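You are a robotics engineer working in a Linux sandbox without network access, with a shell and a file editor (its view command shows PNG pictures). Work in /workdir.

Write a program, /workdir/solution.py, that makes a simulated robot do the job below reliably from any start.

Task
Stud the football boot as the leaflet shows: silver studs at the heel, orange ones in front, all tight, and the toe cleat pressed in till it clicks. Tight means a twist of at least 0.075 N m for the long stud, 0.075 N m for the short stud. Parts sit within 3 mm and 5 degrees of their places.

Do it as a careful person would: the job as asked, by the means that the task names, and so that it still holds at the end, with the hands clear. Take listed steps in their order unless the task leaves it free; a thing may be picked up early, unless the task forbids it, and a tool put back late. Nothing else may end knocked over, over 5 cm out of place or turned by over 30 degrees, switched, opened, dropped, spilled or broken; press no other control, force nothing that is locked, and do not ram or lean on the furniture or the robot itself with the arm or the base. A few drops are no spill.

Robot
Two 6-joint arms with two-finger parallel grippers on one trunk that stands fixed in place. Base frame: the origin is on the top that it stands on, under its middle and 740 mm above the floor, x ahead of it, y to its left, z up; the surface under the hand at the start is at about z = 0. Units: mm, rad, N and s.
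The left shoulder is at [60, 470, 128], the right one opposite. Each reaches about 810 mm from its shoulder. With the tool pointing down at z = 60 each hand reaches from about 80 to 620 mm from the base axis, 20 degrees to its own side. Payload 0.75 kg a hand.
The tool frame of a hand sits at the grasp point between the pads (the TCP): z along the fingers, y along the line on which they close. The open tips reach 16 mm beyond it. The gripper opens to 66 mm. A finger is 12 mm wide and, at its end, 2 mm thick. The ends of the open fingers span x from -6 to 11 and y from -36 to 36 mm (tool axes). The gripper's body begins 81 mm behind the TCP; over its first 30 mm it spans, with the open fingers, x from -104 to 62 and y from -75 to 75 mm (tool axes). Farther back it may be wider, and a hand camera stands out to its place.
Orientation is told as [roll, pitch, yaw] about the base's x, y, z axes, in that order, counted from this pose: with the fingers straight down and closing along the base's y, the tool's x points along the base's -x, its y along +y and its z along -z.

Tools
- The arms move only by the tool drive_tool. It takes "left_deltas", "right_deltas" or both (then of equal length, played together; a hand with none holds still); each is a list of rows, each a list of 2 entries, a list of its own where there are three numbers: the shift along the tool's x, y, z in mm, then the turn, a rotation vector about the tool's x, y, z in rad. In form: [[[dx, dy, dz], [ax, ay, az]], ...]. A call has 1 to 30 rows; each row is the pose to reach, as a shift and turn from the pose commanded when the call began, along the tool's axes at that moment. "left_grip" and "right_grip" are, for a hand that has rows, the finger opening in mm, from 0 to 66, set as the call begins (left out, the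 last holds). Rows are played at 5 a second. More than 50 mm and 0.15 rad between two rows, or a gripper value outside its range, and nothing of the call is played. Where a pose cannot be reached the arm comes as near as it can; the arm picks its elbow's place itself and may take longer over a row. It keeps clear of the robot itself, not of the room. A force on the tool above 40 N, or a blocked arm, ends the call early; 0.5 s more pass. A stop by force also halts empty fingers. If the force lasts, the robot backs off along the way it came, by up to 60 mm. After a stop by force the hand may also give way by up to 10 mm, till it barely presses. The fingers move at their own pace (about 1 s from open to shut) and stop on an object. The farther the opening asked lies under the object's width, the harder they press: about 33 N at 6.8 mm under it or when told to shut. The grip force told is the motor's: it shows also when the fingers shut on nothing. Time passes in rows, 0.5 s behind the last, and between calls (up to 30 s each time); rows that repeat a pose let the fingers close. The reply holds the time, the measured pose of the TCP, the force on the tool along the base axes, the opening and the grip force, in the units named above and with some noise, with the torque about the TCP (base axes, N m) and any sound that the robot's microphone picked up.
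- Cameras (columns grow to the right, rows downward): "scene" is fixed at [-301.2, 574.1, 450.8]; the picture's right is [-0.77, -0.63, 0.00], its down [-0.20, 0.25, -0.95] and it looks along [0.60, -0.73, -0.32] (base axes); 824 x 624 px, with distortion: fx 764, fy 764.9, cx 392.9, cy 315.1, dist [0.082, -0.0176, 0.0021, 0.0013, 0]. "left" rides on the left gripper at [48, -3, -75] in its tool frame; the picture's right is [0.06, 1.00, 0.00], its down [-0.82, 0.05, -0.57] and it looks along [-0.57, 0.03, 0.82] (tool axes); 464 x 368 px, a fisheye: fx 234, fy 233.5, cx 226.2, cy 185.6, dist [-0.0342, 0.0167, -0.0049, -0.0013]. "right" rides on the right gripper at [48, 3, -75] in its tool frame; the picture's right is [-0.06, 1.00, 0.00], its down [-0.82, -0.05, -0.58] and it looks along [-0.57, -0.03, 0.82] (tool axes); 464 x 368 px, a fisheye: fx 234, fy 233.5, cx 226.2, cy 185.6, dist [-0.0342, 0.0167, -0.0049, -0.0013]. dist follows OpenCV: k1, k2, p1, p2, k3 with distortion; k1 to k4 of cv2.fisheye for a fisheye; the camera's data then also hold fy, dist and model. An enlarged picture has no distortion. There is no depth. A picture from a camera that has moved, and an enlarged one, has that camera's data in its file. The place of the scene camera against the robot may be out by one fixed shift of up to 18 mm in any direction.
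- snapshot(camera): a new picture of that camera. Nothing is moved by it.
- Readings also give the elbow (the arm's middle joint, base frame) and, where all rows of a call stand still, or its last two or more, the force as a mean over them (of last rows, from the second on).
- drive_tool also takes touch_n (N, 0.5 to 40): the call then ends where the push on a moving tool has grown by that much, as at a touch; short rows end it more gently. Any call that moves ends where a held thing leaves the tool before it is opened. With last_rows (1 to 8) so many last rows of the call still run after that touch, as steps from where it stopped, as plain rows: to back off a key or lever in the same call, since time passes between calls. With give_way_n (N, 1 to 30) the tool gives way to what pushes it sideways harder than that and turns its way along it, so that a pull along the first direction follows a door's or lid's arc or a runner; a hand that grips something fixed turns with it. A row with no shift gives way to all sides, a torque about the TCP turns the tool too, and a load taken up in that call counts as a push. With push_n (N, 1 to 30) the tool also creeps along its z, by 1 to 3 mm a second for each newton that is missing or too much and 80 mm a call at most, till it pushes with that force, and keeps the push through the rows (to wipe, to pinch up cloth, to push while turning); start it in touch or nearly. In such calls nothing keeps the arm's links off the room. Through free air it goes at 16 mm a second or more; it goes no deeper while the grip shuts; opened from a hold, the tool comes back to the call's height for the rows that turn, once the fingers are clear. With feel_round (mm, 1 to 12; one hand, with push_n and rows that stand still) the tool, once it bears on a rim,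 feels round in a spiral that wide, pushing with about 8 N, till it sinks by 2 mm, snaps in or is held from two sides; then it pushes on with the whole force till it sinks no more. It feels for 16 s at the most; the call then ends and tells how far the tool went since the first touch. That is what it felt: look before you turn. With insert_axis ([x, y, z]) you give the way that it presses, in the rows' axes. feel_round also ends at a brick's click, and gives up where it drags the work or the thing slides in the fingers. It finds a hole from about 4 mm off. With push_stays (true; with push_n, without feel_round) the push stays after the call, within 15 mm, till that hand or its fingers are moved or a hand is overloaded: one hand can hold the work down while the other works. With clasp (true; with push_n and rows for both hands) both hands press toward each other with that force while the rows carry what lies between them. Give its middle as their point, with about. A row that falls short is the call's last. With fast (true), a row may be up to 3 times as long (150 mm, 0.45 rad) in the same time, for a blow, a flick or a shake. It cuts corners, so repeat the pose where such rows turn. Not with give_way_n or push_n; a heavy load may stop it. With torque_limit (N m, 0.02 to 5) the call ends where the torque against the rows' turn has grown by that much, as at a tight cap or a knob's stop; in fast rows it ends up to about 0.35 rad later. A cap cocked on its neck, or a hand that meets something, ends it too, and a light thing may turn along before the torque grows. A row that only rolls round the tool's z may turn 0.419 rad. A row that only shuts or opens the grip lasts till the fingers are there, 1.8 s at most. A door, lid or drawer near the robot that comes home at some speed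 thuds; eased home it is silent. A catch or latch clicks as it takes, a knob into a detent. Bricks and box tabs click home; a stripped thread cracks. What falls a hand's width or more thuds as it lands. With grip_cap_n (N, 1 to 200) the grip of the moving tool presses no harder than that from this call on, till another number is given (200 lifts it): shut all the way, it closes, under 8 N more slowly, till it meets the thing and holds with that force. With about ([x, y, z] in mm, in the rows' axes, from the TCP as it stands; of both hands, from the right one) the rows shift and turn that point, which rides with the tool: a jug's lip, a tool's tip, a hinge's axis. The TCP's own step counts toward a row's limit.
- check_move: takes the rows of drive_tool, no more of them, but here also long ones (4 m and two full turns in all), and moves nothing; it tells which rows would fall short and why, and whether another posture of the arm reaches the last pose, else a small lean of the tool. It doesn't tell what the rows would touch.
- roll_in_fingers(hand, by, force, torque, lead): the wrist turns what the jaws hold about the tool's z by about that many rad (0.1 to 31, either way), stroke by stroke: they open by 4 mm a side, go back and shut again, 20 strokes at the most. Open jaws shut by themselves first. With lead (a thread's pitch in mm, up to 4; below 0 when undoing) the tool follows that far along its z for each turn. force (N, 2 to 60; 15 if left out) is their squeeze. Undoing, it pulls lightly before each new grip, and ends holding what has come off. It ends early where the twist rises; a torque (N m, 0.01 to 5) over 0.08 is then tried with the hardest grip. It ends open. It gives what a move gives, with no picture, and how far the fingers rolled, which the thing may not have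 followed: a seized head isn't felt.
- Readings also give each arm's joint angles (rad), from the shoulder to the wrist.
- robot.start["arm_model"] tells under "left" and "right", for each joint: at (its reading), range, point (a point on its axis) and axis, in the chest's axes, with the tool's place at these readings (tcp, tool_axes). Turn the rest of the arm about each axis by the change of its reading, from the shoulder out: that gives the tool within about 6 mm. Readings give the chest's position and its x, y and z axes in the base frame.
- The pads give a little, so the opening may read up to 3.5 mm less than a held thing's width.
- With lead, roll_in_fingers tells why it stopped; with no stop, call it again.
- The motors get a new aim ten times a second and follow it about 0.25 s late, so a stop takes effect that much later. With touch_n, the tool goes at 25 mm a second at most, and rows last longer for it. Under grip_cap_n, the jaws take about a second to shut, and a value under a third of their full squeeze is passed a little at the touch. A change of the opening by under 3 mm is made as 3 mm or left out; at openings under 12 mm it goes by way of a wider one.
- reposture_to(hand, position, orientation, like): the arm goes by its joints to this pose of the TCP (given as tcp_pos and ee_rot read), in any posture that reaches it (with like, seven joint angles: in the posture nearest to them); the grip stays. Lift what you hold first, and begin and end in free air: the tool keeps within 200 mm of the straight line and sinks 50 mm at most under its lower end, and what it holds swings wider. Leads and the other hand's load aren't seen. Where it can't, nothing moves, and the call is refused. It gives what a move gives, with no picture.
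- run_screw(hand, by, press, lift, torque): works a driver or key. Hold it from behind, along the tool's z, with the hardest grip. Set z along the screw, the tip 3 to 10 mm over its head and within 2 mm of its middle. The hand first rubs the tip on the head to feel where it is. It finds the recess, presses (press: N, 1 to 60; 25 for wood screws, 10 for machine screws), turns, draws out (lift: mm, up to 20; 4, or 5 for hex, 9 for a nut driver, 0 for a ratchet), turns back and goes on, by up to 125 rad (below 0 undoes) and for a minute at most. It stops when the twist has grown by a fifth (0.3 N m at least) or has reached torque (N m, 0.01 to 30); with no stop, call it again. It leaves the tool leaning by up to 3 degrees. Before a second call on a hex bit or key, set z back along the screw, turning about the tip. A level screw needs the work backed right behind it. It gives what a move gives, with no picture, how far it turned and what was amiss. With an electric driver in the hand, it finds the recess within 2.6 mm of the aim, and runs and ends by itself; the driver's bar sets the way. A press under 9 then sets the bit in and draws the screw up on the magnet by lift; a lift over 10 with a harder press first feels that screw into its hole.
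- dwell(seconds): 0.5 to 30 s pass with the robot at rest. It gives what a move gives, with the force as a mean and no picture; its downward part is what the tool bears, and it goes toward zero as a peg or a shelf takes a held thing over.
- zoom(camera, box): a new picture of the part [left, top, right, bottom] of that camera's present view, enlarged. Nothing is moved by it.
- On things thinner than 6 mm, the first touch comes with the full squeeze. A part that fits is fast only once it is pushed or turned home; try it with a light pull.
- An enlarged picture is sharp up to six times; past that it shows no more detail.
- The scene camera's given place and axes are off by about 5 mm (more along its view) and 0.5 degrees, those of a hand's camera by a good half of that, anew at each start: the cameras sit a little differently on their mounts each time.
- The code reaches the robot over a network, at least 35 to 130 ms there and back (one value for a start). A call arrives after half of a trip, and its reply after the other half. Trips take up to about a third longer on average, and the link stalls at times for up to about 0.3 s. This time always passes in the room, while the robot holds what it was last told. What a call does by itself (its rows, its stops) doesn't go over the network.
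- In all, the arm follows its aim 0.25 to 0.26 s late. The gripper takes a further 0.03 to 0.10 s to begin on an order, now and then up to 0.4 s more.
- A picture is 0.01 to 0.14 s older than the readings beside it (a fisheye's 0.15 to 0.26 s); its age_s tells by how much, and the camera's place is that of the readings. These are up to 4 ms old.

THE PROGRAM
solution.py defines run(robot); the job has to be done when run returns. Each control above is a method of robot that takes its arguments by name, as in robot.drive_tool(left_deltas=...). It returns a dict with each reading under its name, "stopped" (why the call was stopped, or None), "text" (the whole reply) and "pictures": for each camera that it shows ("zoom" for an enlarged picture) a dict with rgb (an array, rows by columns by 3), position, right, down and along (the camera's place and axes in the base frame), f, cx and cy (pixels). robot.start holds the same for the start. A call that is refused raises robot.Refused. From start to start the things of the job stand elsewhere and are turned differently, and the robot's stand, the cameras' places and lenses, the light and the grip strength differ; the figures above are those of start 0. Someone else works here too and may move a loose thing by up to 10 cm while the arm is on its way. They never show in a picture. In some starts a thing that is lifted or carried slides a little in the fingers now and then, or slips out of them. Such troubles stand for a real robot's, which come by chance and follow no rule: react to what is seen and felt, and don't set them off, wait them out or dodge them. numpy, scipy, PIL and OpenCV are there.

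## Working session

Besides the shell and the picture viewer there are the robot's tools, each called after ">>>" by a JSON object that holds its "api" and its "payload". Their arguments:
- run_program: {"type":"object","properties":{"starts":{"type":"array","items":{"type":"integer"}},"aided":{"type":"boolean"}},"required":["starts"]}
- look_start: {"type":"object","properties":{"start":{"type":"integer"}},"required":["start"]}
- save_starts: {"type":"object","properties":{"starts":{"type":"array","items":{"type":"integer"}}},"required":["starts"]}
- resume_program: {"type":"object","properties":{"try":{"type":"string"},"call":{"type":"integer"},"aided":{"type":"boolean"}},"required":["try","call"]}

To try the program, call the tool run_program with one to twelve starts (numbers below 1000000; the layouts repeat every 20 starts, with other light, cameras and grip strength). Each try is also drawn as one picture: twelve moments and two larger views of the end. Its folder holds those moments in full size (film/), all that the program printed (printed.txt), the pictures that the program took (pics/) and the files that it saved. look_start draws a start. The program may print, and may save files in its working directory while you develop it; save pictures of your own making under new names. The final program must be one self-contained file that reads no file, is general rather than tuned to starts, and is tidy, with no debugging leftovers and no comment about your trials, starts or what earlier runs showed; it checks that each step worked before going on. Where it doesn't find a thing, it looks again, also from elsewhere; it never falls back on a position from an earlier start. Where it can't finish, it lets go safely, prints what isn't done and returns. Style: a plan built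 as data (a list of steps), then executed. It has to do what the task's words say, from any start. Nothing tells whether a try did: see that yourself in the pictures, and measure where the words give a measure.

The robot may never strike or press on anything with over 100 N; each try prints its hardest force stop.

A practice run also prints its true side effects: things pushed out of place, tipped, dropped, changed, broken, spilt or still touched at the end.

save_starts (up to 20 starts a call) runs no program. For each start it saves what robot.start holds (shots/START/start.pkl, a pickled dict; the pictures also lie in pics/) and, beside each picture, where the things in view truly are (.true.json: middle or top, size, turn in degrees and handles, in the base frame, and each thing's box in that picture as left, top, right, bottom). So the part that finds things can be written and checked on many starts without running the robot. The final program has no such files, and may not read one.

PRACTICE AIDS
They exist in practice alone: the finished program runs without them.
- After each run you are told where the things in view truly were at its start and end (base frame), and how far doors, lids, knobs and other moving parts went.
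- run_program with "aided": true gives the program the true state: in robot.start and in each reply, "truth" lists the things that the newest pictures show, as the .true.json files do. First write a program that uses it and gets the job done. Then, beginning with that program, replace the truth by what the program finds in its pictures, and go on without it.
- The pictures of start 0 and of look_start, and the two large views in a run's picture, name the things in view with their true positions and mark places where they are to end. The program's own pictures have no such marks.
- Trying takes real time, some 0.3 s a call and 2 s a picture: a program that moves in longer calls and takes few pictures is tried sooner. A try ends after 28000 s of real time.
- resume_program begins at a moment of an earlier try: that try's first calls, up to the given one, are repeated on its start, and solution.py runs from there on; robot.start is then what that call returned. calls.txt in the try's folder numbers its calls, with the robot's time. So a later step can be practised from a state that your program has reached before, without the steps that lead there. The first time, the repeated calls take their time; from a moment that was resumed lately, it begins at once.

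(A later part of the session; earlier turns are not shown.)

```bash
cd /workdir && cat src/2_things.py
```

```text
# ----------------------------------------------------------------- things

UNKNOWN, CALIBRATED, KNOWN, LOST = "not located", "calibrated", "located", "not found"
LOOSE, STANDING, FAST, CHECKED = "not put in", "not fastened", "fastened but not checked", "done"


class Setback(Exception):
    """A check failed; the step has to be taken up again."""


class Stopped(Setback):
    """Something kept the hand from getting to its goal."""


class Shape:
    """A stud or the cleat. Its frame lies under the middle of its head, z up; the shank reaches below.

    grips gives the hand's yaws for each width between flats, turns the yaws in which the part fits a hole.
    """

    def __init__(self, solids, shank, grips, turns, colour=(0, 0, 0), creases=()):
        self.solids, self.shank, self.colour, self.creases = solids, shank, colour, creases
        self.grips, self.turns = grips, turns
        self.depth = -shank.points[:, 2].min()

    def edges(self, eye, spacing=0.6, tag=0):
        edges = sum((Edges.along(solid.outline(eye), self.colour, spacing, tag) for solid in self.solids), Edges())
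        edges = edges.only(np.array([~solid.hides(edges.points, 2 * edges.points - eye, -0.1)
                                     for solid in self.solids]).all(0))
        for corners in self.creases:
            edges += Edges.along(corners, spacing=spacing, tag=tag + 1, closed=len(corners) > 2)
        return edges.unhidden(self.solids, eye, -0.1)


def hexagon(z):
    return circle(9.27, z, 6)


HEX_GRIPS = {16.0: np.arange(6) * np.pi / 3}
ANY_TURN = np.arange(24) * np.pi / 12
THREAD = Solid(circle(2.5, 0, 8), circle(2.5, -7, 8))
COLLAR = Solid(hexagon(0), hexagon(8.9))
LONG_STUD = Shape([COLLAR, Solid(circle(7.6, 8.9), circle(6.45, 15.65), [[0, 0, 17]])], THREAD, HEX_GRIPS, ANY_TURN,
                  creases=[hexagon(8.9), circle(7.6, 8.95), circle(6.45, 15.65),
                           *np.stack([hexagon(0), hexagon(8.9)], 1)])
SHORT_STUD = Shape([COLLAR, Solid(circle(7.6, 8.9), circle(5.8, 11), circle(3.6, 12), [[0, 0, 12.6]])],
                   THREAD, HEX_GRIPS, ANY_TURN, colour=(-0.7, 1, 0), creases=[hexagon(8.9)])
CLEAT = Shape([Solid(rectangle(12.55, 5.05, 1), rectangle(12.55, 5.05, 9), rectangle(9.05, 5.05, 14.2),
                     rectangle(11.85, 5.95, 1.7), rectangle(11.85, 5.95, 8.8), rectangle(8.7, 5.95, 13.5))],
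              Solid(rectangle(9, 3.5, 1), rectangle(9, 3.5, -5)),
              {11.7: (0, np.pi), 24.9: (-np.pi / 2, np.pi / 2)}, (0, np.pi), colour=(0.7, 0, -0.7),
              creases=[[[x, -5, z], [x, 5, z]] for x, z in ((-12.55, 9), (-9.05, 14.2), (9.05, 14.2), (12.55, 9))])

# Places on the boot: x toward the toe, z = 0 on top of the sockets.
SOCKETS = np.array([[-96.7, 20.9, 0], [-96.7, -21.1, 0], [21.85, 30.55, 0], [21.85, -31.45, 0],
                    [71.3, 27.4, 0], [71.3, -34.6, 0]])
SLOT = shift(111.1, -6.6, -2.9) @ turn(0, 0, np.pi / 2)
SOLE = -8.2
THREAD_START = 5.0
BOOT_HEIGHT = 163.0


class Boot:
    """The boot, sole up on its stand."""

    CONES = [Solid(circle(9, 0) + place, circle(13.2, SOLE) + place) for place in SOCKETS]
    WELT = loop([[-138.6, -0.2], [-136.2, -15.5], [-123, -31.9], [-95.1, -39.1], [-60, -38.7], [-20, -37.8],
                 [20.1, -48.8], [67.5, -54.5], [104.6, -47.9], [128.3, -31.6], [137.3, -9], [128.3, 17], [102, 36.7],
                 [62.4, 49], [25, 49.7], [-12.5, 43.4], [-55, 39.8], [-99.9, 40.2], [-124.6, 30.6], [-136.1, 15.9]],
                -13.75)
    BODY = [Solid(*[half[::4] * [1, 1, 0] + [0, 0, z] for z in (SOLE, -BOOT_HEIGHT)])
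            for half in (WELT[WELT[:, 0] < -5], WELT[WELT[:, 0] > -25])]
    SOLIDS = BODY + CONES + [Solid(rectangle(130, 60, 20 - BOOT_HEIGHT), rectangle(130, 60, -BOOT_HEIGHT))]
    name, bloom = "boot", 1.5

    def __init__(self):
        self.pose, self.state = shift(260, 0, BOOT_HEIGHT), UNKNOWN

    def focus(self, side):
        return self.pose[:3, 3]

    def edges(self, eye):
        welt = Edges.along(self.WELT, (-0.6, -0.6, -0.6), 3.0, tag=FAINT)
        toward = eye - welt.points
        inward = np.cross(welt.tangents, toward)[:, 2] / toward[:, 2]
        edges = welt.only((inward > -0.05) & (inward < 0.9) & (np.linalg.norm(toward, axis=1) < 200))
        edges += Edges.along(apply(SLOT, rectangle(11.7, 5.7, 0)), (-0.6, -0.6, -0.6), 1.5, tag=2)
        edges += Edges.along(apply(SLOT, rectangle(10.65, 4.65, 0)), (0.6, 0.6, 0.6), 1.5, tag=3)
        for place, cone in zip(SOCKETS, self.CONES):
            spacing = np.linalg.norm(eye - place) / 110
            edges += Edges.along(circle(5.1, 0) + place, (0, 0, 1), spacing)
            edges += Edges.along(cone.outline(eye), (0.7, 0, -1), 1.5 * spacing, tag=1)
        return edges.unhidden(self.CONES, eye, -0.1)

    @staticmethod
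    def marks(picture, T):
        """Places on the sole's level that look like an empty socket or an orange stud."""
        view, grid = picture.top_view(T, np.zeros(3), 330, 1.0)
        dy, dx = np.mgrid[-9:10, -9:10]
        radius, angle = np.hypot(dx, dy), np.arctan2(dy, dx)

        def mean(image, mask):
            return cv2.filter2D(image, -1, (mask / mask.sum()).astype(np.float32))
        blue = view[..., 2]
        core = mean(blue, radius < 3.5)
        rim = np.min([mean(blue, (radius > 5.6) & (radius < 7.8) & (np.cos(angle - a) > 0.87))
                      for a in np.arange(8) * np.pi / 4], 0)
        studs = cv2.GaussianBlur(orange(view).astype(np.float32), (0, 0), 6)
        score = np.maximum((rim - core) / (rim + core + 30), studs)
        peaks = (score == cv2.dilate(score, np.ones((15, 15)))) & (score > 0.33)
        return grid[peaks][np.argsort(-score[peaks])[:12]]

    def guesses(self, picture, T):
        """Where the boot may be: lists of points on it and of the points on the old level that they appear at."""
        marks = self.marks(picture, T)
        seen, model = marks[:, 0] + 1j * marks[:, 1], SOCKETS[:, 0] + 1j * SOCKETS[:, 1]
        found = {}
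        for s0, s1 in permutations(seen, 2):
            for m0, m1 in combinations(model, 2):
                factor = (s1 - s0) / (m1 - m0)
                apart = np.abs((factor * (model - m0) + s0)[:, None] - seen)
                near = apart.min(1) < 8
                if 0.82 < abs(factor) < 1.2 and near.sum() >= 3:
                    key = tuple(np.flatnonzero(near)), tuple(apart.argmin(1)[near])
                    found[key] = (1 - (apart.min(1)[near] / 9) ** 2).sum()
        return [(SOCKETS[list(i)], marks[list(j)]) for i, j in sorted(found, key=found.get, reverse=True)[:4]]


BLOCK_TOP = 20.0
BLOCKS = {"left": (np.array([0.0, 215.0, 0.0]), 60.0, 25.0), "right": (np.array([-10.0, -232.5, 0.0]), 80.0, 47.5)}


class Kit:
    """The mat with its two wooden blocks."""

    SOLIDS = [Solid(rectangle(x, y, 0) + middle, rectangle(x, y, BLOCK_TOP) + middle)
              for middle, x, y in BLOCKS.values()]
    SOLIDS.append(Solid(rectangle(120, 300, 0), rectangle(120, 300, 6)))
    name, bloom = "kit board", 0.7

    def __init__(self):
        self.pose, self.state = shift(270, 0, 0), UNKNOWN

    def focus(self, side):
        return apply(self.pose, BLOCKS[side][0] + [0, 0, BLOCK_TOP])

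    def edges(self, eye):
        middle, half_x, half_y = BLOCKS["left" if eye[1] > 0 else "right"]
        mat = Edges.along(rectangle(120, 300, 6), (1, 0, 0), 8.0, tag=1)
        turned_away = np.cross(mat.tangents, eye - mat.points)[:, 2] > 0
        return (Edges.along(rectangle(half_x, half_y, BLOCK_TOP) + middle, (-1, 0, 0), 3.0)
                + mat.only(turned_away & (np.linalg.norm(mat.points - middle, axis=1) < 200)))

    def guesses(self, picture, T):
        middle, half_x, half_y = BLOCKS["left" if eye_of(T)[1] > 0 else "right"]
        view, grid = picture.top_view(T, middle + [0, 0, BLOCK_TOP], 300, 2.0)
        red, green = np.log(view[..., 0] + 15), np.log(view[..., 1] + 15)
        warmth = np.clip(red - green, -0.4, 0.4) + 0.3 * np.maximum(red, 4.4)
        dy, dx = np.mgrid[-52:53, -52:53] * 2.0
        best = (-np.inf,)
        for angle in np.radians(np.arange(-40, 41, 4)):
            along, across = dx * np.cos(angle) + dy * np.sin(angle), dy * np.cos(angle) - dx * np.sin(angle)
            out = np.maximum(np.abs(along) - half_x, np.abs(across) - half_y)
            wood, mat = (out < 0) & (out > -14), (out > 0) & (out < 14)
            score = cv2.filter2D(warmth, -1, (wood / wood.sum() - mat / mat.sum()).astype(np.float32))
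            best = max(best, (score.max(), angle, score.argmax()))
        corners = rectangle(half_x, half_y, 0)
        return [(corners + middle + [0, 0, BLOCK_TOP],
                 apply(turn(0, 0, best[1]), corners) + grid.reshape(-1, 3)[best[2]])]


def orange(rgb):
    return rgb[..., 0] > 1.8 * rgb[..., 1] + 15


class Place:
    """A hole or spot on the boot or the kit, and how far above it a part's head comes to rest."""

    def __init__(self, thing, local, rest=0.0):
        self.thing, self.local, self.rest = thing, local, rest

    @property
    def pose(self):
        return self.thing.pose @ self.local


class Part:
    """A loose part, the thing or hand that holds it, and the seats on the boot that it is meant for."""

    def __init__(self, name, shape, hole, seats):
        self.name, self.shape, self.hole, self.seats = name, shape, hole, seats
        self.holder, self.local = hole.thing, hole.local
        self.state, self.seat, self.stopover, self.width = LOOSE, None, None, None

    @property
    def pose(self):
        return self.holder.pose @ self.local

    def solids(self):
        return [solid.moved(self.pose) for solid in self.shape.solids]

    def lose(self, how):
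        self.holder, self.local, self.state = self.hole.thing, self.hole.local, UNKNOWN
        return Setback(f"the {self.name} {how}")
```

```bash
cd /workdir && cat src/3_hands.py
```

```text
# ----------------------------------------------------------------- hands

TIP = np.array([0.0, 0.0, 16.0])
FINGERTIP = np.array([[12.2, 12.9, -9], [7.3, 1.55, 16], [7.3, -0.1, 16], [-2.7, -0.1, 16], [-11.8, 2.4, -9]])
PAD_MIDDLE = 2.3
STILL = [[0.0, 0.0, 0.0], [0.0, 0.0, 0.0]]
WRIST = np.array([0.0, 0.0, -200.0])
REACH = 597.0

FINGER = ((16, (-2.7, 7.3), (0, 1.6)), (-9, (-11.8, 12.2), (1.5, 13)),
          (-45, (-27, 27), (2, 22)), (-67, (-21, 21), (3, 22)))
KNUCKLE = ((-46, (0, 28), (8, 22)), (-80, (0, 28), (2, 24)))
RAIL = Solid(rectangle(22, 60, -73.5), rectangle(22, 60, -80))


def finger_solids(gap):
    """What hides things from the hand's camera. A section is its z and its spans in x and, from the pad, in y."""
    return [RAIL] + [Solid([[x, side * (gap / 2 + y), z] for z, xs, ys in sections for x in xs for y in ys])
                     for side in (1, -1) for sections in (FINGER, KNUCKLE)]


def finger_edges(gap):
    """The outline of both fingertips as the hand's camera sees it."""
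    edges = Edges()
    for side in (1, -1):
        corners = ((FINGERTIP + [0, gap / 2, 0]) * [1, side, 1])[::side]
        for a, b in zip(corners, corners[1:]):
            trim = 0.3 * unit(b - a)
            edges += Edges.along([a + trim, b - trim], (0.6, 0.6, 0.6), 0.4 if a[2] == b[2] else 2.0, closed=False)
    return edges


def box_points(*spans):
    axes = [np.linspace(low, high, int((high - low) / 14) + 2) for low, high in spans]
    return np.stack(np.meshgrid(*axes), -1).reshape(-1, 3)


HAND_BODY = np.vstack([box_points((-12, 12), (-30, 30), (-25, -9)), box_points((-27, 27), (-42, 42), (-67, -45)),
                       box_points((-31, 31), (-75, 75), (-111, -67)), box_points((30, 62), (-12, 12), (-111, -71)),
                       box_points((-118, -40), (-22, 22), (-145, -95)), box_points((-40, 40), (-40, 40), (-230, -111))])


class Hand:
    """An arm with its gripper and camera. q holds the joint readings, pose is where the tool is reckoned to be."""

    def __init__(self, robot, side):
        self.robot, self.side = robot, side
        self.arm = Kinematics(robot.start, side)
        self.shoulder = self.arm.points[1]
        self.bias, self.sag, self.friction = np.zeros(12), np.zeros(6), np.ones(6)
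        self.clicks = 0
        self.note(robot.start)
        self.last_seen = self.q
        self.aim, self.aim_exact = self.arm.forward(self.q), False
        self.lens = Picture(robot.start["pictures"][side])
        self.mount = inverse(self.aim) @ self.lens.read_pose
        self.name, self.state = side + " hand", UNKNOWN

    def note(self, reply):
        read = shift(*reply[self.side + "_tcp_pos"])
        read[:3, :3] = Rotation.from_euler("xyz", reply[self.side + "_ee_rot"]).as_matrix()
        joints = np.array(reply[self.side + "_joint angles"])[JOINTS] * self.arm.sense
        q = self.arm.solve(read @ DOWN, joints)
        self.q = q if q is not None and np.abs(q - joints).max() < 0.02 else joints
        self.gap = reply[self.side + "_finger_gap"]
        self.reply = reply

    @property
    def offset(self):
        return self.bias[:6] + self.bias[6:]

    @property
    def pose(self):
        return self.arm.forward(self.q + self.offset)

    def joints_for(self, pose, seed):
        q = self.arm.solve(pose, seed + self.offset)
        return None if q is None else q - self.offset

    def stretch(self, pose):
        return np.linalg.norm(apply(pose, WRIST) - self.shoulder)

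    def posture(self, pose, margin=0.12):
        """Joint readings for a pose in the arm's usual posture, or None where it is out of range."""
        if self.stretch(pose) > REACH + 4:
            return None
        toward, home = apply(pose, WRIST) - self.shoulder, self.arm.home[:3, 3] - self.shoulder
        seed = self.arm.zero.copy()
        seed[0] += wrap(np.arctan2(toward[1], toward[0]) - np.arctan2(home[1], home[0])) * self.arm.axes[0, 2]
        seed[1:5] = 0.2, 1.3, 0.0, 1.6
        T, _, axes = self.arm.chain(seed)
        seed[5] += Rotation.from_matrix(pose[:3, :3] @ T[:3, :3].T).as_rotvec() @ axes[5]
        q = self.joints_for(pose, seed)
        if q is None:
            return None
        q[5] = wrap(q[5])
        within = (q > self.arm.limits[:, 0] + margin) & (q < self.arm.limits[:, 1] - margin)
        return q if within.all() and q[4] > 0.35 and 0.35 < q[2] < 2.6 else None

    def drawn_in(self, pose):
        """The pose, shifted level toward the shoulder as far as the arm's length demands."""
        arm = apply(pose, WRIST) - self.shoulder
        over = np.linalg.norm(arm[:2]) - np.sqrt(max(REACH ** 2 - arm[2] ** 2, 0))
        return shift(*-unit(arm[:2]) * max(over, 0)) @ pose

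    def send(self, rows, grip=None, **options):
        """One call of the drive. The rows count from the commanded pose, which is kept track of."""
        options[self.side + "_deltas"] = rows
        if grip is not None:
            options[self.side + "_grip"] = float(grip)
        self.note(self.robot.drive_tool(**options))
        self.clicks += any(sound in str(self.reply.get("heard")) for sound in ("snap", "click"))
        self.aim = self.aim @ pose_of(np.ravel(rows[-1]))
        if self.reply["stopped"] or "push_n" in options or "out of reach" in self.reply["text"]:
            self.aim, self.aim_exact = self.arm.forward(self.q), False
        return self.reply["stopped"]

    def renew_aim(self):
        """In free air, command the present pose outright, so that later rows count from a pose known exactly."""
        if self.aim_exact:
            return
        aim = self.arm.forward(self.q)
        angles = Rotation.from_matrix((aim @ DOWN)[:3, :3]).as_euler("xyz")
        with suppress(self.robot.Refused):
            self.note(self.robot.reposture_to(hand=self.side, position=aim[:3, 3].tolist(), orientation=angles.tolist(),
                                              like=self.reply[self.side + "_joint angles"]))
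            self.aim, self.aim_exact = aim, True

    def grip(self, opening, rows=2):
        self.send([STILL] * rows, opening)

    def drive(self, aims, **options):
        """Play joint aims as rows, in as many calls as they need."""
        poses = [self.aim]
        for q in aims:
            start = poses[-1]
            step = step_of(inverse(start) @ self.arm.forward(q))
            parts = int(max(np.linalg.norm(step[:3]) / 48, np.linalg.norm(step[3:]) / 0.145)) + 1
            poses += [start @ pose_of(step * (k + 1) / parts) for k in range(parts)]
        for first in range(1, len(poses), 30):
            steps = [step_of(inverse(self.aim) @ pose) for pose in poses[first:first + 30]]
            stopped = self.send([step.reshape(2, 3).tolist() for step in steps], **options)
            if stopped:
                raise Stopped(stopped)

    def play(self, q):
        """How far each joint stays behind its aim; the shoulder's friction grows with the load."""
        arm = apply(self.arm.forward(q), WRIST) - self.shoulder
        return self.friction * [2.0, max(0.045 * np.linalg.norm(arm[:2]), 13), 8.0, 3.0, 4.5, 2.5] * 1e-3

    def follow(self, path, free=True, **options):
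        """Go along joint readings. The aims allow for each joint's sag and play, which free moves teach."""
        aims, start, last, sense = [], self.q, self.q, np.zeros(6)
        for q in path:
            moving = np.abs(q - last) > 6e-4
            sense, last = np.where(moving, np.sign(q - last), sense), np.where(moving, q, last)
            aims.append(q - self.sag + sense * self.play(q))
        self.drive(aims + [aims[-1]] * (1 + (len(path) > 1)) + [path[-1] - self.sag] * 3, **options)
        if not free:
            return
        miss = self.q - path[-1]
        if not self.aim_exact:
            self.aim = self.arm.forward(path[-1] - self.sag + 0.7 * miss)
        elif np.abs(self.q - start).max() > 0.4:
            self.sag += 0.8 * miss
        else:
            self.sag += 0.35 * miss
            self.friction = np.clip(self.friction * (1 - 0.15 * sense * miss / self.play(self.q)), 0.5, 1.5)

    def line(self, goal, stride=25.0, seed=None):
        path = [self.q if seed is None else seed]
        start = self.arm.forward(path[0] + self.offset)
        step = step_of(inverse(start) @ goal)
        count = int(max(np.linalg.norm(step[:3]) / stride, np.linalg.norm(step[3:]) / 0.1)) + 1
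        for k in range(1, count + 1):
            path.append(self.joints_for(start @ pose_of(step * k / count), path[-1]))
            if path[-1] is None or (path[-1] < self.arm.limits[:, 0]).any() or (path[-1] > self.arm.limits[:, 1]).any():
                raise Setback("a pose is out of reach")
        return path[1:]

    def move(self, goal, stride=25.0, **options):
        self.follow(self.line(goal, stride), **options)

    def miss(self, goal):
        return apply(self.pose, TIP) - apply(goal, TIP)

    def trim(self, goal, **options):
        """Make up a small miss of the fingertips with the joints that have little play."""
        tip, joints = self.pose @ shift(*TIP), [0, 2, 4, 5]
        error = step_of(inverse(tip) @ goal @ shift(*TIP))
        change = np.zeros(6)
        change[joints] = np.linalg.solve(self.arm.twists(self.q + self.offset, tip)[np.ix_([0, 1, 2, 5], joints)],
                                         error[[0, 1, 2, 5]])
        rows = int(np.linalg.norm(error[:3]) / 2.5) + 1
        self.follow([self.q + change * (k + 1) / rows for k in range(rows)], **options)

    def settle(self, goal, within):
        """Move to just above the goal, and correct by the readings till the fingertips are that near."""
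        for _ in range(6):
            miss = np.linalg.norm(self.miss(goal) * [1, 1, 0.7])
            error = step_of(inverse(self.pose) @ goal)
            if miss > 6 or np.linalg.norm(error[3:5]) > 0.04:
                self.move(up(2.5, goal), 12.0)
            elif miss > within or abs(error[5]) > 0.04:
                self.trim(goal)
            else:
                break
        if np.linalg.norm(self.miss(goal)) > 4.5:
            raise Stopped(f"the {self.name} does not get to its place")

    def bear_down(self, share, **options):
        """Let the shoulder's aim sink by a share of its play: the hand then follows what draws it down."""
        aim = self.q - self.sag
        aim[1] += share * self.play(self.q)[1]
        self.drive([aim, aim], **options)

    def roll(self, to, rate=0.41, wait=2, sink=0.0, **options):
        """Turn only the wrist's last joint, after some rows of waiting for the fingers."""
        angle = to - self.q[5] - step_of(inverse(self.arm.forward(self.q)) @ self.aim)[5]
        count = min(int(abs(angle) / rate) + 1, 29 - wait)
        rows = [[[0.0, 0.0, sink * k / count], [0.0, 0.0, angle * k / count]] for k in range(1, count + 1)]
        return self.send([STILL] * wait + rows + rows[-1:], **options)

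    def picture(self, around=None, size=45):
        """A picture of the hand's camera, enlarged around a point of the tool frame if one is given."""
        if around is None:
            return Picture(self.robot.snapshot(camera=self.side)["pictures"][self.side])
        centre = self.lens.pixels(apply(inverse(self.mount), around))
        u, v = np.clip(centre, size, np.array(self.lens.rgb.shape[1::-1]) - size).astype(int).tolist()
        box = [u - size, v - size, u + size, v + size]
        return Picture(self.robot.zoom(camera=self.side, box=box)["pictures"]["zoom"])

    def calibrate(self):
        """Find where the camera sits on the hand, from the outline of the open fingertips."""
        edges = finger_edges(self.gap).moved(shift(*-TIP))
        T = inverse(self.mount) @ shift(*TIP)
        along = np.r_[unit(self.mount[:3, 3] - TIP), 0, 0, 0]
        spread = spread_of(3.2, 3.2, 3.2, 0.005, 0.005, 0.005) + 6 ** 2 * np.outer(along, along)
        fit = self.picture().match(lambda pose: edges, T, spread, 0.5)
        shares = [fit.share()]
        for side in (1, -1):
            T = T @ pose_of(fit.step)
            picture = self.picture(apply(self.mount @ T, [2, side * self.gap / 2, -8]))
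            fit = picture.fit(lambda pose: edges, T, fit.spread + spread * 0.05 * (side > 0), (9, 5, 3), noise=1.5)
            shares.append(fit.share())
        if min(shares) < 0.7:
            return False
        self.mount = shift(*TIP) @ inverse(T @ pose_of(fit.step))
        return True


# ----------------------------------------------------------------- what is where

class World:
    """The parts, and a Kalman filter over the arms' joint offsets (lasting and passing) and the things' poses."""

    PASSING = np.array([0.004, 0.008, 0.008, 0.008, 0.008, 0.008])

    def __init__(self, robot):
        self.left, self.right = self.hands = Hand(robot, "left"), Hand(robot, "right")
        self.boot, self.kit = self.things = Boot(), Kit()
        self.states = {self.left: slice(0, 12), self.right: slice(12, 24),
                       self.boot: slice(24, 30), self.kit: slice(30, 36)}
        arm = [0.015, 0.025, 0.025, 0.04, 0.04, 0.04, *self.PASSING]
        self.spread = spread_of(*arm, *arm, 0, 0, 1.5, 0.02, 0.02, 0, 0, 0, 0.3, 0.002, 0.002, 0)
        self.sockets = [Place(self.boot, shift(*socket), THREAD_START) for socket in SOCKETS]
        kinds = (("silver stud", LONG_STUD, [(-30, 215), (30, 215)], self.sockets[:2]),
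                 ("orange stud", SHORT_STUD, [(-10, -260), (45, -260), (-10, -205), (45, -205)], self.sockets[2:]),
                 ("toe cleat", CLEAT, [(-65, -232.5)], [Place(self.boot, SLOT, 1.0)]))
        self.parts = [Part(name, shape, Place(self.kit, shift(*hole, BLOCK_TOP)), seats)
                      for name, shape, holes, seats in kinds for hole in holes]

    def held(self, hand):
        return next((part for part in self.parts if part.holder is hand), None)

    def loosen(self, thing, shift_mm, turn_rad, tilt=0.1):
        state = self.states[thing]
        tilt *= thing is self.boot
        self.spread[state, state] += spread_of(shift_mm, shift_mm, tilt * min(shift_mm, 10), tilt * min(turn_rad, 0.1),
                                               tilt * min(turn_rad, 0.1), turn_rad)

    def age(self, hand):
        travel = np.abs(hand.q - hand.last_seen) @ [1, 1, 1, 0.5, 0.5, 0.15]
        keep = np.exp(-travel / 0.8 - 0.01)
        passing = slice(self.states[hand].start + 6, self.states[hand].stop)
        hand.bias[6:] *= keep
        self.spread[passing] *= keep
        self.spread[:, passing] *= keep
        self.spread[passing, passing] += spread_of(*self.PASSING) * (1 - keep ** 2)
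        hand.last_seen = hand.q

    def predict(self, hand, thing):
        """The thing's pose before the hand's camera, its covariance, and how it depends on the filter's state."""
        H = np.zeros((6, 36))
        H[:, self.states[thing]] = np.eye(6)
        H[:, self.states[hand]] = np.tile(-hand.arm.twists(hand.q + hand.offset, thing.pose), 2)
        return inverse(hand.pose @ hand.mount) @ thing.pose, H @ self.spread @ H.T, H

    def absorb(self, hand, thing, fit):
        T, S, H = self.predict(hand, thing)
        seen = T @ pose_of(fit.step)
        gain = self.spread @ H.T @ np.linalg.inv(S)
        self.spread = self.spread - gain @ (S - fit.spread) @ gain.T
        for _ in range(3):
            change = gain @ step_of(inverse(self.predict(hand, thing)[0]) @ seen)
            for each in self.hands:
                each.bias += change[self.states[each]]
            for each in self.things:
                each.pose = each.pose @ pose_of(change[self.states[each]])

    def visible(self, hand, thing):
        """The model of a thing's edges, less those that the fingers or other things hide."""
        to_camera = inverse(hand.pose @ hand.mount)
        near = [solid.moved(inverse(hand.mount)) for solid in finger_solids(hand.gap)]
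        near += [solid.moved(to_camera) for part in self.parts if part.holder is hand for solid in part.solids()]
        if thing is self.kit and self.boot.state == KNOWN:
            near += [solid.moved(to_camera @ self.boot.pose) for solid in Boot.BODY]
        own = {part: [solid.moved(part.local) for solid in part.shape.solids + [part.shape.shank]]
               for part in self.parts if part.holder is thing and part.state not in (UNKNOWN, LOST)}

        def model(pose):
            eye = eye_of(pose)
            edges = thing.edges(eye).unhidden(sum(own.values(), []), eye, 1.5)
            for part in own:
                distance = np.linalg.norm(eye - part.local[:3, 3])
                if any(part.shape.colour) and part.state != STANDING and distance < 330:
                    outline = part.shape.edges(apply(inverse(part.local), eye), distance / 90, tag=4).moved(part.local)
                    edges += outline.unhidden([own[other][0] for other in own if other is not part], eye, 1.5)
            return edges.moved(pose).unhidden(near, np.zeros(3), 0.8).moved(inverse(pose))
        return model

    def track(self, hand, thing, picture, least):
        """Correct the thing's place and the arm's offsets by a picture; False if it is not where it was."""
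        self.age(hand)
        T, S, _ = self.predict(hand, thing)
        fit = picture.match(self.visible(hand, thing), T, S, thing.bloom)
        if fit.share() < least or fit.met.sum() < 15 or fit.step @ np.linalg.solve(S, fit.step) > 14:
            return False
        self.absorb(hand, thing, fit)
        return True

    def find(self, hand, thing, picture):
        """Look for the thing anywhere in a picture."""
        self.age(hand)
        old_pose, old_spread = thing.pose, self.spread.copy()
        old_view = self.predict(hand, thing)[0]
        self.loosen(thing, 40, 0.3)
        best = (35, None)
        for points, seen in thing.guesses(picture, old_view):
            a, b = (p[:, 0] + 1j * p[:, 1] for p in (points, seen))
            angle = np.angle(np.vdot(a - a.mean(), b - b.mean()))
            thing.pose = old_pose @ shift(*seen.mean(0)) @ turn(0, 0, angle) @ shift(*-points.mean(0))
            T, S, _ = self.predict(hand, thing)
            pixels, normals = picture.pixels(apply(old_view, seen)), np.tile(np.eye(2), (len(points), 1))
            step, rough, _ = picture.settle(np.repeat(points, 2, 0), np.repeat(pixels, 2, 0), normals, 0.05, T, S,
                                            np.zeros(6), (50, 20, 10))
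            model = self.visible(hand, thing)
            start = T @ pose_of(step)
            step = step_of(pose_of(step) @ pose_of(picture.search(model(start), start, rough, 1.5)[0]))
            fit = picture.fit(model, T, S, (4, 3, 2.5, 2), step, 0.8, thing.bloom)
            merit = fit.met.sum() - (~fit.met).sum()
            if fit.share() > 0.7 and merit > best[0]:
                best = merit, thing.pose, fit
        if best[1] is None:
            thing.pose, self.spread = old_pose, old_spread
            return False
        thing.pose = best[1]
        self.absorb(hand, thing, best[2])
        thing.state = KNOWN
        return True

    def measure(self, hand, part, picture, spread):
        """Fit a part to an enlarged picture. Gives its pose in its holder's frame, and the share of edges met."""
        fingers = [solid.moved(inverse(hand.mount)) for solid in finger_solids(hand.gap)]

        def model(pose):
            return part.shape.edges(eye_of(pose)).moved(pose).unhidden(fingers, np.zeros(3), 0.4).moved(inverse(pose))
        T = inverse(hand.pose @ hand.mount) @ part.pose
        fit = picture.match(model, T, spread, 2.5)
        if not len(fit.edges):
            return part.local, 0.0
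        within = apply(T @ pose_of(fit.step), 0.8 * fit.edges.points + [0, 0, 1.5])
        body = picture.sample(picture.pixels(within)[None])[0]
        coloured = body @ part.shape.colour <= -0.05 * body.sum(1) * any(part.shape.colour)
        return part.local @ pose_of(fit.step), fit.share() * (coloured.mean() > 0.25)

    def clearance(self, pose, but=None):
        """How far the hand's body stays from everything else."""
        points = apply(pose, HAND_BODY)
        gaps = [points[:, 2].min() - 6]
        for thing in self.things:
            local = apply(inverse(thing.pose), points)
            gaps += [solid.distance(local).min() for solid in thing.SOLIDS]
        gaps += [solid.distance(points).min() for part in self.parts
                 if part is not but and part.holder not in self.hands for solid in part.solids()]
        return min(gaps)
```

```bash
cd /workdir && cat src/4_job.py
```

```text
# ----------------------------------------------------------------- the job

CLEAR = 215.0  # height of the fingertips while travelling
LEANS = np.radians([0, 8, -8, 15, -15, 22, 28, -22, 33, -28, 38])
VIEWS = [(0, 0, 0.0), (0, 80, 0.5), (0, -80, -0.5), (-90, 0, 0.0), (80, 0, 0.0), (-60, 0, -1.0), (-60, 0, 1.0)]
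BACKDROPS = [(200, 230, 0.0), (270, 330, 1.4), (170, 330, 0.7), (330, 250, 2.2)]
PITCH = 0.8  # of the studs' thread
FLAT = np.pi / 3  # from one flat of a stud to the next
ROLL_END = 2.93  # how far the wrist rolls either way
TORQUE = 0.13  # N m; a stud counts as tight once this has stopped the wrist twice in a row
BEAR = 1.2  # share of the shoulder's play by which the hand bears down on a stud


def grasp(yaw, lean):
    """The tool's pose in a part's frame, with the pads on its flats."""
    beyond = (3 - 5 * abs(np.sin(lean))) / np.cos(lean)
    return turn(0, 0, yaw) @ shift(0, 0, 4.5) @ DOWN @ turn(0, lean, 0) @ shift(-PAD_MIDDLE, 0, beyond - TIP[2])


class Job:
    def __init__(self, robot):
        self.world = World(robot)
        self.boot, self.kit = self.world.things
        self.troubles = Setback, robot.Refused, np.linalg.LinAlgError
        self.setbacks = []

    # Getting about

    @staticmethod
    def raised(hand, pose):
        return hand.drawn_in(up(max(CLEAR - apply(pose, TIP)[2], 0), pose))

    def rise(self, hand):
        for _ in range(2):
            if apply(hand.pose, TIP)[2] < CLEAR - 10:
                path = hand.line(hand.drawn_in(up(22, hand.pose)), 8.0)
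                hand.follow(path + hand.line(self.raised(hand, hand.pose), 40.0, path[-1]))
            hand.renew_aim()

    def swing(self, hand, pose, **options):
        """Go over everything to the clear height above a pose."""
        self.rise(hand)
        end = hand.posture(self.raised(hand, pose), 0.03)
        if end is None:
            raise Setback("a place is out of reach")
        path = []
        for q in np.linspace(hand.q, end, int(np.abs(end - hand.q).max() / 0.11) + 2)[1:]:
            lifted = hand.joints_for(self.raised(hand, hand.arm.forward(q + hand.offset)), q)
            path.append(q if lifted is None else lifted)
        hand.follow(path, **options)

    def park(self, hand):
        place = shift(330, 450 * np.sign(hand.shoulder[1]), 270) @ DOWN
        if np.linalg.norm(hand.miss(place)) > 60:
            self.swing(hand, place)

    def travel(self, hand, pose, **options):
        self.park(self.world.left if hand is self.world.right else self.world.right)
        self.swing(hand, pose, **options)

    def nearest(self, place):
        return min(self.world.hands, key=lambda hand: np.linalg.norm(hand.shoulder - place))

    # Looking

    def overlook(self, hand, thing, dx, dy, swerve):
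        target = thing.focus(hand.side) + [dx, dy, 0]
        toward = target - hand.shoulder
        height = max(target[2] + 120, 260)
        self.travel(hand, shift(*target[:2], height) @ turn(0, 0, np.arctan2(toward[1], toward[0]) + swerve)
                    @ shift(-0.3 * (height - target[2])) @ DOWN)

    def look(self, hand, thing):
        """Bring a thing's place up to date; the step is planned anew if it has moved."""
        world, before, picture = self.world, thing.pose, hand.picture()
        if not world.track(hand, thing, picture, 0.55):
            world.loosen(thing, 6, 0.04)
            if not (world.track(hand, thing, picture, 0.7) or world.find(hand, thing, picture)):
                thing.state = UNKNOWN
                raise Setback(f"the {thing.name} is not where it was")
        if np.linalg.norm(thing.pose[:3, 3] - before[:3, 3]) > 25:
            raise Setback(f"the {thing.name} has moved")

    def examine(self, hand, part, spread):
        """Measure a part in an enlarged picture; False if it isn't seen there."""
        picture = hand.picture(apply(inverse(hand.pose) @ part.pose, [0, 0, 8]))
        for widening, least in ((1, 0.6), (6, 0.7)):
            local, share = self.world.measure(hand, part, picture, spread * widening)
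            if share >= least:
                part.local = local if part.holder is hand else upright(local)
                return True
        return False

    def check_hold(self, hand, part):
        """Make sure that the part is between the fingers, and measure how it sits there."""
        axes = block_diag(part.local[:3, :3], part.local[:3, :3])
        if hand.gap < part.width - 4.5:
            raise part.lose("is not between the fingers")
        if not self.examine(hand, part, axes.T @ spread_of(1.5, 0.4, 1.5, 0.01, 0.06, 0.01) @ axes):
            raise Setback(f"the {part.name} is not seen well between the fingers")

    def off_seat(self, part, seat):
        """How far a part is beside its seat, and how far above it."""
        place = (inverse(seat.pose) @ part.pose)[:3, 3]
        return np.linalg.norm(place[:2]), place[2]

    # Choosing hands and holds

    def setbacks_at(self, pose):
        """How often the present step has gone wrong with a hand placed and turned about like that."""
        return sum(np.linalg.norm((old - pose)[:2, 3]) < 70 and np.trace(old[:3, :3].T @ pose[:3, :3]) > 2.85
                   for poses in self.setbacks for old in poses)

    def strain(self, hand, pose, part, thing):
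        """How awkward it is to work at a pose: infinite where it can't be done."""
        spare = REACH - hand.stretch(up(12 if part.holder is hand else 25, pose))
        setbacks = self.setbacks_at(pose)
        q = hand.posture(pose, 0.08 if part.holder is hand else 0.12) if spare > 0 and setbacks < 3 else None
        clearance = -1 if q is None else self.world.clearance(pose, part)
        if clearance < (3 if part.holder is hand else 5) or hand.posture(self.raised(hand, pose), 0.06) is None:
            return np.inf
        looking_away = pose[:2, 0] @ unit(thing.focus(hand.side)[:2] - pose[:2, 3])
        return (max(25 - clearance, 0) ** 2 / 300 + max(25 - spare, 0) ** 2 / 2000 + 0.03 * abs(q[5])
                + 0.1 * (1 + looking_away) + 0.2 * setbacks)

    def best_turn(self, hand, part, place, hold):
        """The least awkward of the turns in which a part, held like that, fits a place."""
        turns = [turn(0, 0, angle) for angle in part.shape.turns]
        costs = [self.strain(hand, place.pose @ each @ up(place.rest, hold), part, place.thing) for each in turns]
        return min(costs), turns[int(np.argmin(costs))]

    def route(self, part, seat):
        """The hand, hold and grip width with which a part is best carried to a seat, or None."""
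        least, best = np.inf, None
        for lean in LEANS:
            leaning = 1.5 * max(lean, -1.6 * lean)
            for hand in self.world.hands if leaning < least else ():
                for width, yaws in part.shape.grips.items():
                    holds = [grasp(yaw, lean) for yaw in yaws]
                    costs = [self.strain(hand, part.pose @ hold, part, part.holder) for hold in holds]
                    cost, hold = leaning + min(costs) + width / 100, holds[int(np.argmin(costs))]
                    if cost < least:
                        cost += self.best_turn(hand, part, seat, hold)[0]
                    if cost < least:
                        least, best = cost, (hand, hold, width)
        return best

    def vacant(self, seats):
        return [seat for seat in seats if all(seat is not part.seat for part in self.world.parts)]

    def stopovers(self, part):
        """Places where a part can wait for the other hand, nearest first. A stud sinks right into a wrong socket."""
        if part.shape is CLEAT:
            places = [Place(self.boot, shift(x, 0, SOLE) @ turn(0, 0, yaw), part.shape.depth)
                      for x in (-45, -20) for yaw in (0, np.pi / 2)]
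        else:
            places = [seat if seat in part.seats else Place(self.boot, seat.local)
                      for seat in self.vacant(self.world.sockets)]
        places = [place for place in places if part.holder in self.world.hands or self.off_seat(part, place)[0] > 30]
        return sorted(places, key=lambda place: np.linalg.norm((place.pose - part.pose)[:3, 3]))

    # Carrying

    def take(self, part, places):
        """Grip a part in a way that lets the hand carry it to the first of the places that it can."""
        way = next(filter(None, (self.route(part, place) for place in places)), None)
        if way is None:
            raise Setback(f"no way is found to carry the {part.name}")
        (hand, hold, width), thing = way, part.holder
        self.travel(hand, part.pose @ hold, grip=width + 14)
        self.look(hand, thing)
        for height in (90, 24):
            if apply(hand.pose, TIP)[2] > part.pose[2, 3] + height + 15:
                hand.move(hand.drawn_in(up(height, part.pose @ hold)), 30.0)
                self.look(hand, thing)
        if not self.examine(hand, part, spread_of(3, 3, 1.5, 0.01, 0.01, 0.05)):
            raise part.lose("is not where it was")
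        hand.settle(part.pose @ hold, 1.2)
        if self.examine(hand, part, spread_of(1.5, 1.5, 1, 0.005, 0.005, 0.03)):
            hand.settle(part.pose @ hold, 0.9)
        hand.grip(max(width - 11, 0), 4)
        if abs(hand.gap - width + 1) > 2.5:
            raise Setback(f"the {part.name} is not gripped by its flats")
        part.holder, part.local, part.width = hand, inverse(hold), width

    def lodge(self, part, places):
        """Lower the held part into the first of the places in reach. Gives that place and the part's pose there."""
        hand = part.holder
        choices = ((place, *self.best_turn(hand, part, place, inverse(part.local))) for place in places)
        place, _, turned = next((choice for choice in choices if choice[1] < np.inf), [None] * 3)
        if place is None:
            raise Setback(f"no place for the {part.name} is in reach")

        def over(height):
            return place.pose @ turned @ up(height, inverse(part.local))
        self.travel(hand, over(0))
        self.look(hand, place.thing)
        hand.move(hand.drawn_in(over(26)))
        self.check_hold(hand, part)
        self.look(hand, place.thing)
        if not self.sink(part, place, over):
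            raise Setback(f"the {part.name} has not gone into its place")
        return place, place.local @ turned @ shift(0, 0, place.rest)

    def sink(self, part, place, over):
        """Line the held part up and lower it. True once it is in, or if its place won't give it back."""
        hand, depth = part.holder, max(place.rest, part.shape.depth - 3)

        def try_height(height):
            with suppress(Stopped):
                hand.trim(over(height), free=False)
            self.look(hand, place.thing)
            self.check_hold(hand, part)
            return self.off_seat(part, place)
        for _ in range(3):
            with suppress(Stopped):
                hand.settle(over(part.shape.depth + 3), 0.6)
            self.look(hand, place.thing)
            beside, above = self.off_seat(part, place)
            if beside < 0.8 or above < depth + 0.7:
                break
        for beyond in (0.7, 1.5, 2.5, 3.5):
            if beside > 1.8 or above > depth + 12:
                return False
            beside, above = try_height(depth - beyond)
            if beside < 1.8 and above < depth + 0.7:
                return True
        return beside < 1.8 and all(try_height(depth + lift)[1] < depth + 2.2 for lift in (4, 6, 8, 10))

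    def release(self, part, thing, local):
        hand = part.holder
        hand.grip(part.width + 12)
        part.holder, part.local = thing, local
        self.rise(hand)

    def push(self, hand, force, **options):
        """Press straight into the boot and ease off. True if a click was heard since the part came there."""
        axis = (-hand.pose[:3, :3].T @ self.boot.pose[:3, 2]).tolist()
        hand.send([STILL] * 14, push_n=force, insert_axis=axis, **options)
        hand.send([STILL] * 6, push_n=2, insert_axis=axis)
        self.world.loosen(self.boot, 2, 0.01)
        return any(each.clicks for each in self.world.hands)

    # Working from above

    def overhead(self, hand, part, lean, roll):
        """The tool around a part on the boot, leaning toward the shoulder, on the flats nearest to a wrist roll."""
        centre = apply(part.pose, [0, 0, 5])
        sideways = np.cross([0, 0, 1], unit((hand.shoulder - centre) * [1, 1, 0]))
        leaning = shift(*centre) @ turn(*lean * sideways) @ shift(*-centre)
        pose = leaning @ part.pose @ shift(0, 0, 2) @ DOWN @ shift(*-TIP)
        q = hand.posture(pose, -0.2)
        if q is None or hand.stretch(up(12, pose)) > REACH + 3:
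            return None
        return pose @ turn(0, 0, np.round((roll - q[5]) / FLAT) * FLAT)

    def stand_over(self, part, roll, **options):
        """Bring the nearer hand over a part and measure it. Gives the hand and a function for its working pose."""
        hand = self.nearest(part.pose[:3, 3])
        leans = np.radians(np.arange(0, 25))
        lean = next((lean for lean in leans if self.overhead(hand, part, lean, 0) is not None), None)
        if lean is None:
            raise Setback(f"the {part.name} is out of reach")

        def goal():
            poses = (self.overhead(hand, part, each, hand.q[5]) for each in lean + leans[:6])
            return next((pose for pose in poses if pose is not None), hand.pose)
        self.travel(hand, self.overhead(hand, part, lean, roll + FLAT * (len(self.setbacks) % 3)), **options)
        self.look(hand, part.holder)
        height = next((height for height in (22, 50, 80) if self.world.clearance(up(height, goal()), part) > 5), 120)
        hand.move(hand.drawn_in(up(height, goal())))
        self.look(hand, part.holder)
        if not self.examine(hand, part, spread_of(2, 2, 1.5, 0.02, 0.02, 0.15)):
            raise part.lose("does not stand in its place")
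        return hand, goal

    def stroke(self, hand, stud, to, rate, grip):
        """Grip a stud, turn it, let go and roll back. Gives the angle, and whether the torque stopped it."""
        start = hand.q[5]
        hand.grip(grip)
        hand.bear_down(BEAR)
        stopped = hand.roll(to, rate, 0, PITCH * (to - start) / (2 * np.pi), torque_limit=TORQUE)
        if not stopped:
            hand.bear_down(0)
        angle, gripped = hand.q[5] - start, 13.5 < hand.gap < 17.5
        stud.local = stud.local @ shift(0, 0, -PITCH * angle / (2 * np.pi)) @ turn(0, 0, -angle)
        back = FLAT * min(5 if not stopped else 1, int((hand.q[5] + ROLL_END) / FLAT))
        hand.roll(hand.q[5] - back, grip=26)
        if not gripped or (stopped and "torque" not in stopped):
            raise Setback(stopped or f"the {stud.name} is not gripped by its flats")
        if not self.examine(hand, stud, spread_of(1.5, 1.5, 0.7, 0.01, 0.01, 0.1)):
            raise Setback(f"the {stud.name} does not stand in its seat")
        return angle, bool(stopped)

    # The steps

    def calibrate(self, hand):
        side = np.sign(hand.shoulder[1])
        for view in [None] + [shift(x, side * y, 260) @ turn(0, 0, -side * yaw) @ DOWN for x, y, yaw in BACKDROPS]:
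            if view is not None:
                self.travel(hand, view, grip=66)
            if hand.calibrate():
                hand.state = CALIBRATED
                return
        raise Setback(f"the {hand.name}'s fingertips are not seen well")

    def locate(self, thing):
        hand = self.world.right if self.world.held(self.world.right) else self.world.left
        for view in VIEWS:
            self.overlook(hand, thing, *view)
            if self.world.find(hand, thing, hand.picture()):
                return
        raise Setback(f"the {thing.name} is not found")

    def align(self, hand):
        """Learn the arm's offsets from where all of the boot is in view."""
        self.overlook(hand, self.boot, *VIEWS[len(self.setbacks) % len(VIEWS)])
        self.look(hand, self.boot)
        hand.state = KNOWN

    def seek(self, part):
        """Look for a part wherever it could stand."""
        for roll in (0.0, -2.0):
            for place in filter(None, [part.seat, part.hole, part.stopover]):
                part.holder, part.local = place.thing, up(place.rest, place.local)
                with suppress(Setback):
                    self.stand_over(part, roll, grip=40)
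                    part.state = STANDING if place is part.seat else LOOSE
                    return
                if place.thing.state == UNKNOWN:
                    return
        part.state = LOST

    def insert(self, part):
        if part.seat is None:
            shoulder = self.nearest(part.pose[:3, 3]).shoulder
            part.seat = max(self.vacant(part.seats), key=lambda seat: np.linalg.norm(seat.pose[:3, 3] - shoulder))
        places = [part.seat] + self.stopovers(part)
        if part.holder not in self.world.hands:
            self.take(part, places)
            self.rise(part.holder)
            self.check_hold(part.holder, part)
        for hand in self.world.hands:
            hand.clicks = 0
        place, local = self.lodge(part, places + [part.hole])
        if place is part.seat:
            part.state = STANDING
        elif place is not part.hole:
            part.stopover = place
        if not (part.shape is CLEAT and place is part.seat):
            self.release(part, place.thing, local)

    def screw(self, stud):
        hand, goal = self.stand_over(stud, ROLL_END - 5 * FLAT, grip=28)
        to_go = self.off_seat(stud, stud.seat)[1] / PITCH * 2 * np.pi
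        firm = False
        for _ in range(16):
            hand.settle(goal(), 2.0 if firm else 0.9)
            if firm:
                angle, stopped = self.stroke(hand, stud, min(hand.q[5] + 0.6, ROLL_END), 0.03, 5)
            else:
                angle, stopped = self.stroke(hand, stud, ROLL_END, 0.41 if to_go > 11 else 0.21, 10)
            if firm and stopped:
                break
            to_go, firm = to_go - angle, stopped
        else:
            raise Setback(f"the {stud.name} does not get tight")
        self.world.loosen(self.boot, 1.5, 0.01)
        self.rise(hand)
        stud.local, stud.state = stud.seat.local @ turn(0, 0, heading(stud.local)), FAST

    def press(self, cleat):
        if cleat.holder not in self.world.hands:
            self.take(cleat, [cleat.seat])
        cleat.state = LOOSE
        if not (self.push(cleat.holder, 26) or self.push(cleat.holder, 30, feel_round=3)):
            raise Setback(f"the {cleat.name} does not click")
        cleat.state = FAST
        self.release(cleat, self.boot, cleat.seat.local)

    def inspect(self, part):
        home = part.local
        self.stand_over(part, 0.0, grip=40)
        if max(self.off_seat(part, part.seat)) > 2.6:
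            part.state = STANDING
            raise Setback(f"the {part.name} is not home")
        part.local, part.state = home, CHECKED

    def recover(self):
        """Note where the step went wrong, let go of whatever isn't being carried, and get clear."""
        self.setbacks.append([hand.pose for hand in self.world.hands])
        for hand in self.world.hands:
            with suppress(*self.troubles):
                if not self.world.held(hand) and hand.gap > 3 and hand.reply[hand.side + "_gripper_force"] > 3:
                    hand.grip(min(hand.gap + 12, 66))
                self.rise(hand)
        for thing in self.world.things:
            self.world.loosen(thing, 3, 0.02)

    def finish(self):
        """Set down what is still held, and take both hands out of the way."""
        self.setbacks = []
        for hand in self.world.hands:
            if part := self.world.held(hand):
                with suppress(*self.troubles):
                    place, local = self.lodge(part, [part.hole] + self.stopovers(part))
                    self.release(part, place.thing, local)
            with suppress(*self.troubles):
                self.park(hand)
                if self.world.held(hand):
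                    with suppress(Stopped):
                        hand.move(up(20 - apply(hand.pose, TIP)[2], hand.pose), touch_n=15)
                    self.release(part, self.kit, inverse(self.kit.pose) @ part.pose)


# ----------------------------------------------------------------- the plan

class Step(NamedTuple):
    """The method of Job named verb is called on the subject while that is in the state due_when."""

    verb: str
    subject: object
    due_when: str


def make_plan(world):
    *studs, cleat = world.parts
    plan = [Step("calibrate", hand, UNKNOWN) for hand in world.hands]
    plan += [Step("locate", thing, UNKNOWN) for thing in world.things]
    plan += [Step("align", hand, CALIBRATED) for hand in reversed(world.hands)]
    plan += [Step("seek", part, UNKNOWN) for part in world.parts]
    for stud in studs:
        plan += [Step("insert", stud, LOOSE), Step("screw", stud, STANDING)]
    plan += [Step("insert", cleat, LOOSE), Step("press", cleat, STANDING)]
    return plan + [Step("inspect", part, FAST) for part in world.parts]


def run(robot):
    """Carry out the first step of the plan that is due, until none is."""
    job = Job(robot)
    plan = make_plan(job.world)
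    attempts, setbacks = dict.fromkeys(plan, 0), {step: [] for step in plan}
    while step := next((step for step in plan if step.subject.state == step.due_when), None):
        attempts[step] += 1
        if attempts[step] > 24 or len(setbacks[step]) > 9:
            break
        job.setbacks = setbacks[step]
        try:
            getattr(job, step.verb)(step.subject)
        except job.troubles as reason:
            print(f"{step.verb} {step.subject.name}: {reason}")
            job.recover()
    job.finish()
    for part in job.world.parts:
        if part.state != CHECKED:
            print(f"Not done: one {part.name} is {part.state}.")
```

```bash
cd /workdir && ls dev runs/028_start5222 && ls runs/028_start5222/pics | tail -5 && cat dev/fp.py dev/c16.py && sed -n 685,712p runs/028_start5222/calls.txt | cut -c1-160
```

```text
dev:
a1.py
a10.py
a11.py
a12.py
a13.py
a14.py
a2.py
a3.py
a4.py
a5.py
a6.py
a7.py
a8.py
a9.py
b1.py
b2.py
b3.py
b4.py
base.py
c1.py
c10.py
c11.py
c12.py
c13.py
c14.py
c15.py
c16.py
c17.py
c2.py
c3.py
c4.py
c5.py
c6.py
c7.py
c8.py
c9.py
cal2.py
cal3.py
cam.py
cl.py
core.py
core2.py
d1.py
d2.py
d3.py
d4.py
d5.py
d6.py
det.py
dump.py
e1.py
e2.py
e3.py
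e4.py
e5.py
e6.py
e7.py
e8.py
e9.py
ed.py
fp.py
h2.py
harness.py
inj1.py
kin.py
layouts.json
lg.sh
m_cleat.py
mk.sh
mont.py
o1.py
plot.py
rail.py
replay.py
rp.py
slide.py
t1.py
t2.py
tight.py
trk.py
zm.py
zs.py

runs/028_start5222:
calls.txt
film
film.png
pics
printed.txt
solution.py
887_left.png
889_left.json
889_left.png
891_left.json
891_left.png
import sys,glob,cv2,numpy as np
run=sys.argv[1]; lo,hi=int(sys.argv[2]),int(sys.argv[3]); cols=int(sys.argv[4]) if len(sys.argv)>4 else 5
calls=[l.split() for l in open(f'/workdir/runs/{run}/calls.txt')]
idx=[int(c[0]) for c in calls if c[3] in('snapshot','zoom')]
fs=sorted(glob.glob(f'/workdir/runs/{run}/pics/*.png'),key=lambda f:int(f.split('/')[-1].split('_')[0])); fs=fs[len(fs)-len(idx):]
ims=[]
for i,f in zip(idx,fs):
    if lo<=i<=hi:
        im=cv2.imread(f); im=cv2.resize(im,(int(im.shape[1]*368/im.shape[0]),368)); c=np.zeros((368,464,3),np.uint8); c[:,:im.shape[1]]=im[:,:464]
        cv2.putText(c,f'{i} {f.split("/")[-1][:-4]}',(4,16),0,0.55,(0,255,255),1); ims.append(c)
while len(ims)%cols: ims.append(ims[0]*0)
cv2.imwrite('/workdir/pics/m.png',np.vstack([np.hstack(ims[k:k+cols]) for k in range(0,len(ims),cols)]))
"""find() of boot and kit on recorded pictures under colour casts and gains"""
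import sys; sys.path.insert(0,'/workdir/dev')
from rp import *
import io,contextlib,copy as cp
new={}; exec(''.join(open(f).read() for f in sorted(glob.glob('/workdir/src/*.py'))),new)
np.set_printoptions(precision=2,suppress=True,linewidth=200)
G=[(1,1,1),(1.2,1,.85),(.82,1,1.15),(1.35,1.35,1.35),(.6,.6,.6)]
for run in sys.argv[1:]:
    out=[]
    def hook(ns,F):
        W=ns['World']; f0=W.find
        def find(s,hand,thing,pic):
            res=[]
            for g in G:
                w=new['World'](F); h=w.left if hand.side=='left' else w.right; t=w.boot if thing.name=='boot' else w.kit
                h.q,h.gap,h.mount,h.last_seen=hand.q,hand.gap,hand.mount,hand.q
                for a,b in zip(w.hands+w.things,s.hands+s.things):
                    if a in w.hands: a.bias=b.bias.copy()
                    else: a.pose,a.state=b.pose.copy(),b.state
                w.spread=s.spread.copy()
                d=list(F.reply(F.i)['pictures'].values())[0]; p=new['Picture']({**d,'rgb':np.clip(d['rgb']*np.array(g),0,255)})
                ok=w.find(h,t,p); res.append(t.pose[:3,3] if ok else None)
            ref=next((r for r in res if r is not None),None)
            out.append(thing.name[0]+':'+','.join('X' if r is None else '%.0f'%np.linalg.norm(r-ref) for r in res))
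            if len(out)>=(5 if '109' in run else 2): raise Done('ok')
            return f0(s,hand,thing,pic)
        W.find=find
    with contextlib.redirect_stdout(io.StringIO()): replay(run,hook=hook)
    print(run,' '.join(out),flush=True)
685 1174.2 s zoom
686 1176.8 s drive_tool
687 1178.4 s drive_tool
688 1178.5 s snapshot
689 1180.8 s drive_tool
690 1180.9 s snapshot
691 1184.1 s drive_tool
692 1186.7 s drive_tool
693 1186.9 s snapshot
694 1189.7 s drive_tool
695 1189.8 s snapshot
696 1193.6 s drive_tool
697 1193.7 s snapshot
698 1196.9 s drive_tool
699 1197.0 s snapshot
700 1199.8 s drive_tool
701 1199.9 s snapshot
702 1203.7 s drive_tool
703 1203.8 s snapshot
704 1209.6 s drive_tool
705 1209.7 s snapshot
706 1213.5 s drive_tool
707 1213.6 s snapshot
708 1216.4 s drive_tool
709 1216.5 s snapshot
710 1220.3 s drive_tool
711 1220.4 s snapshot
712 1223.6 s drive_tool
```

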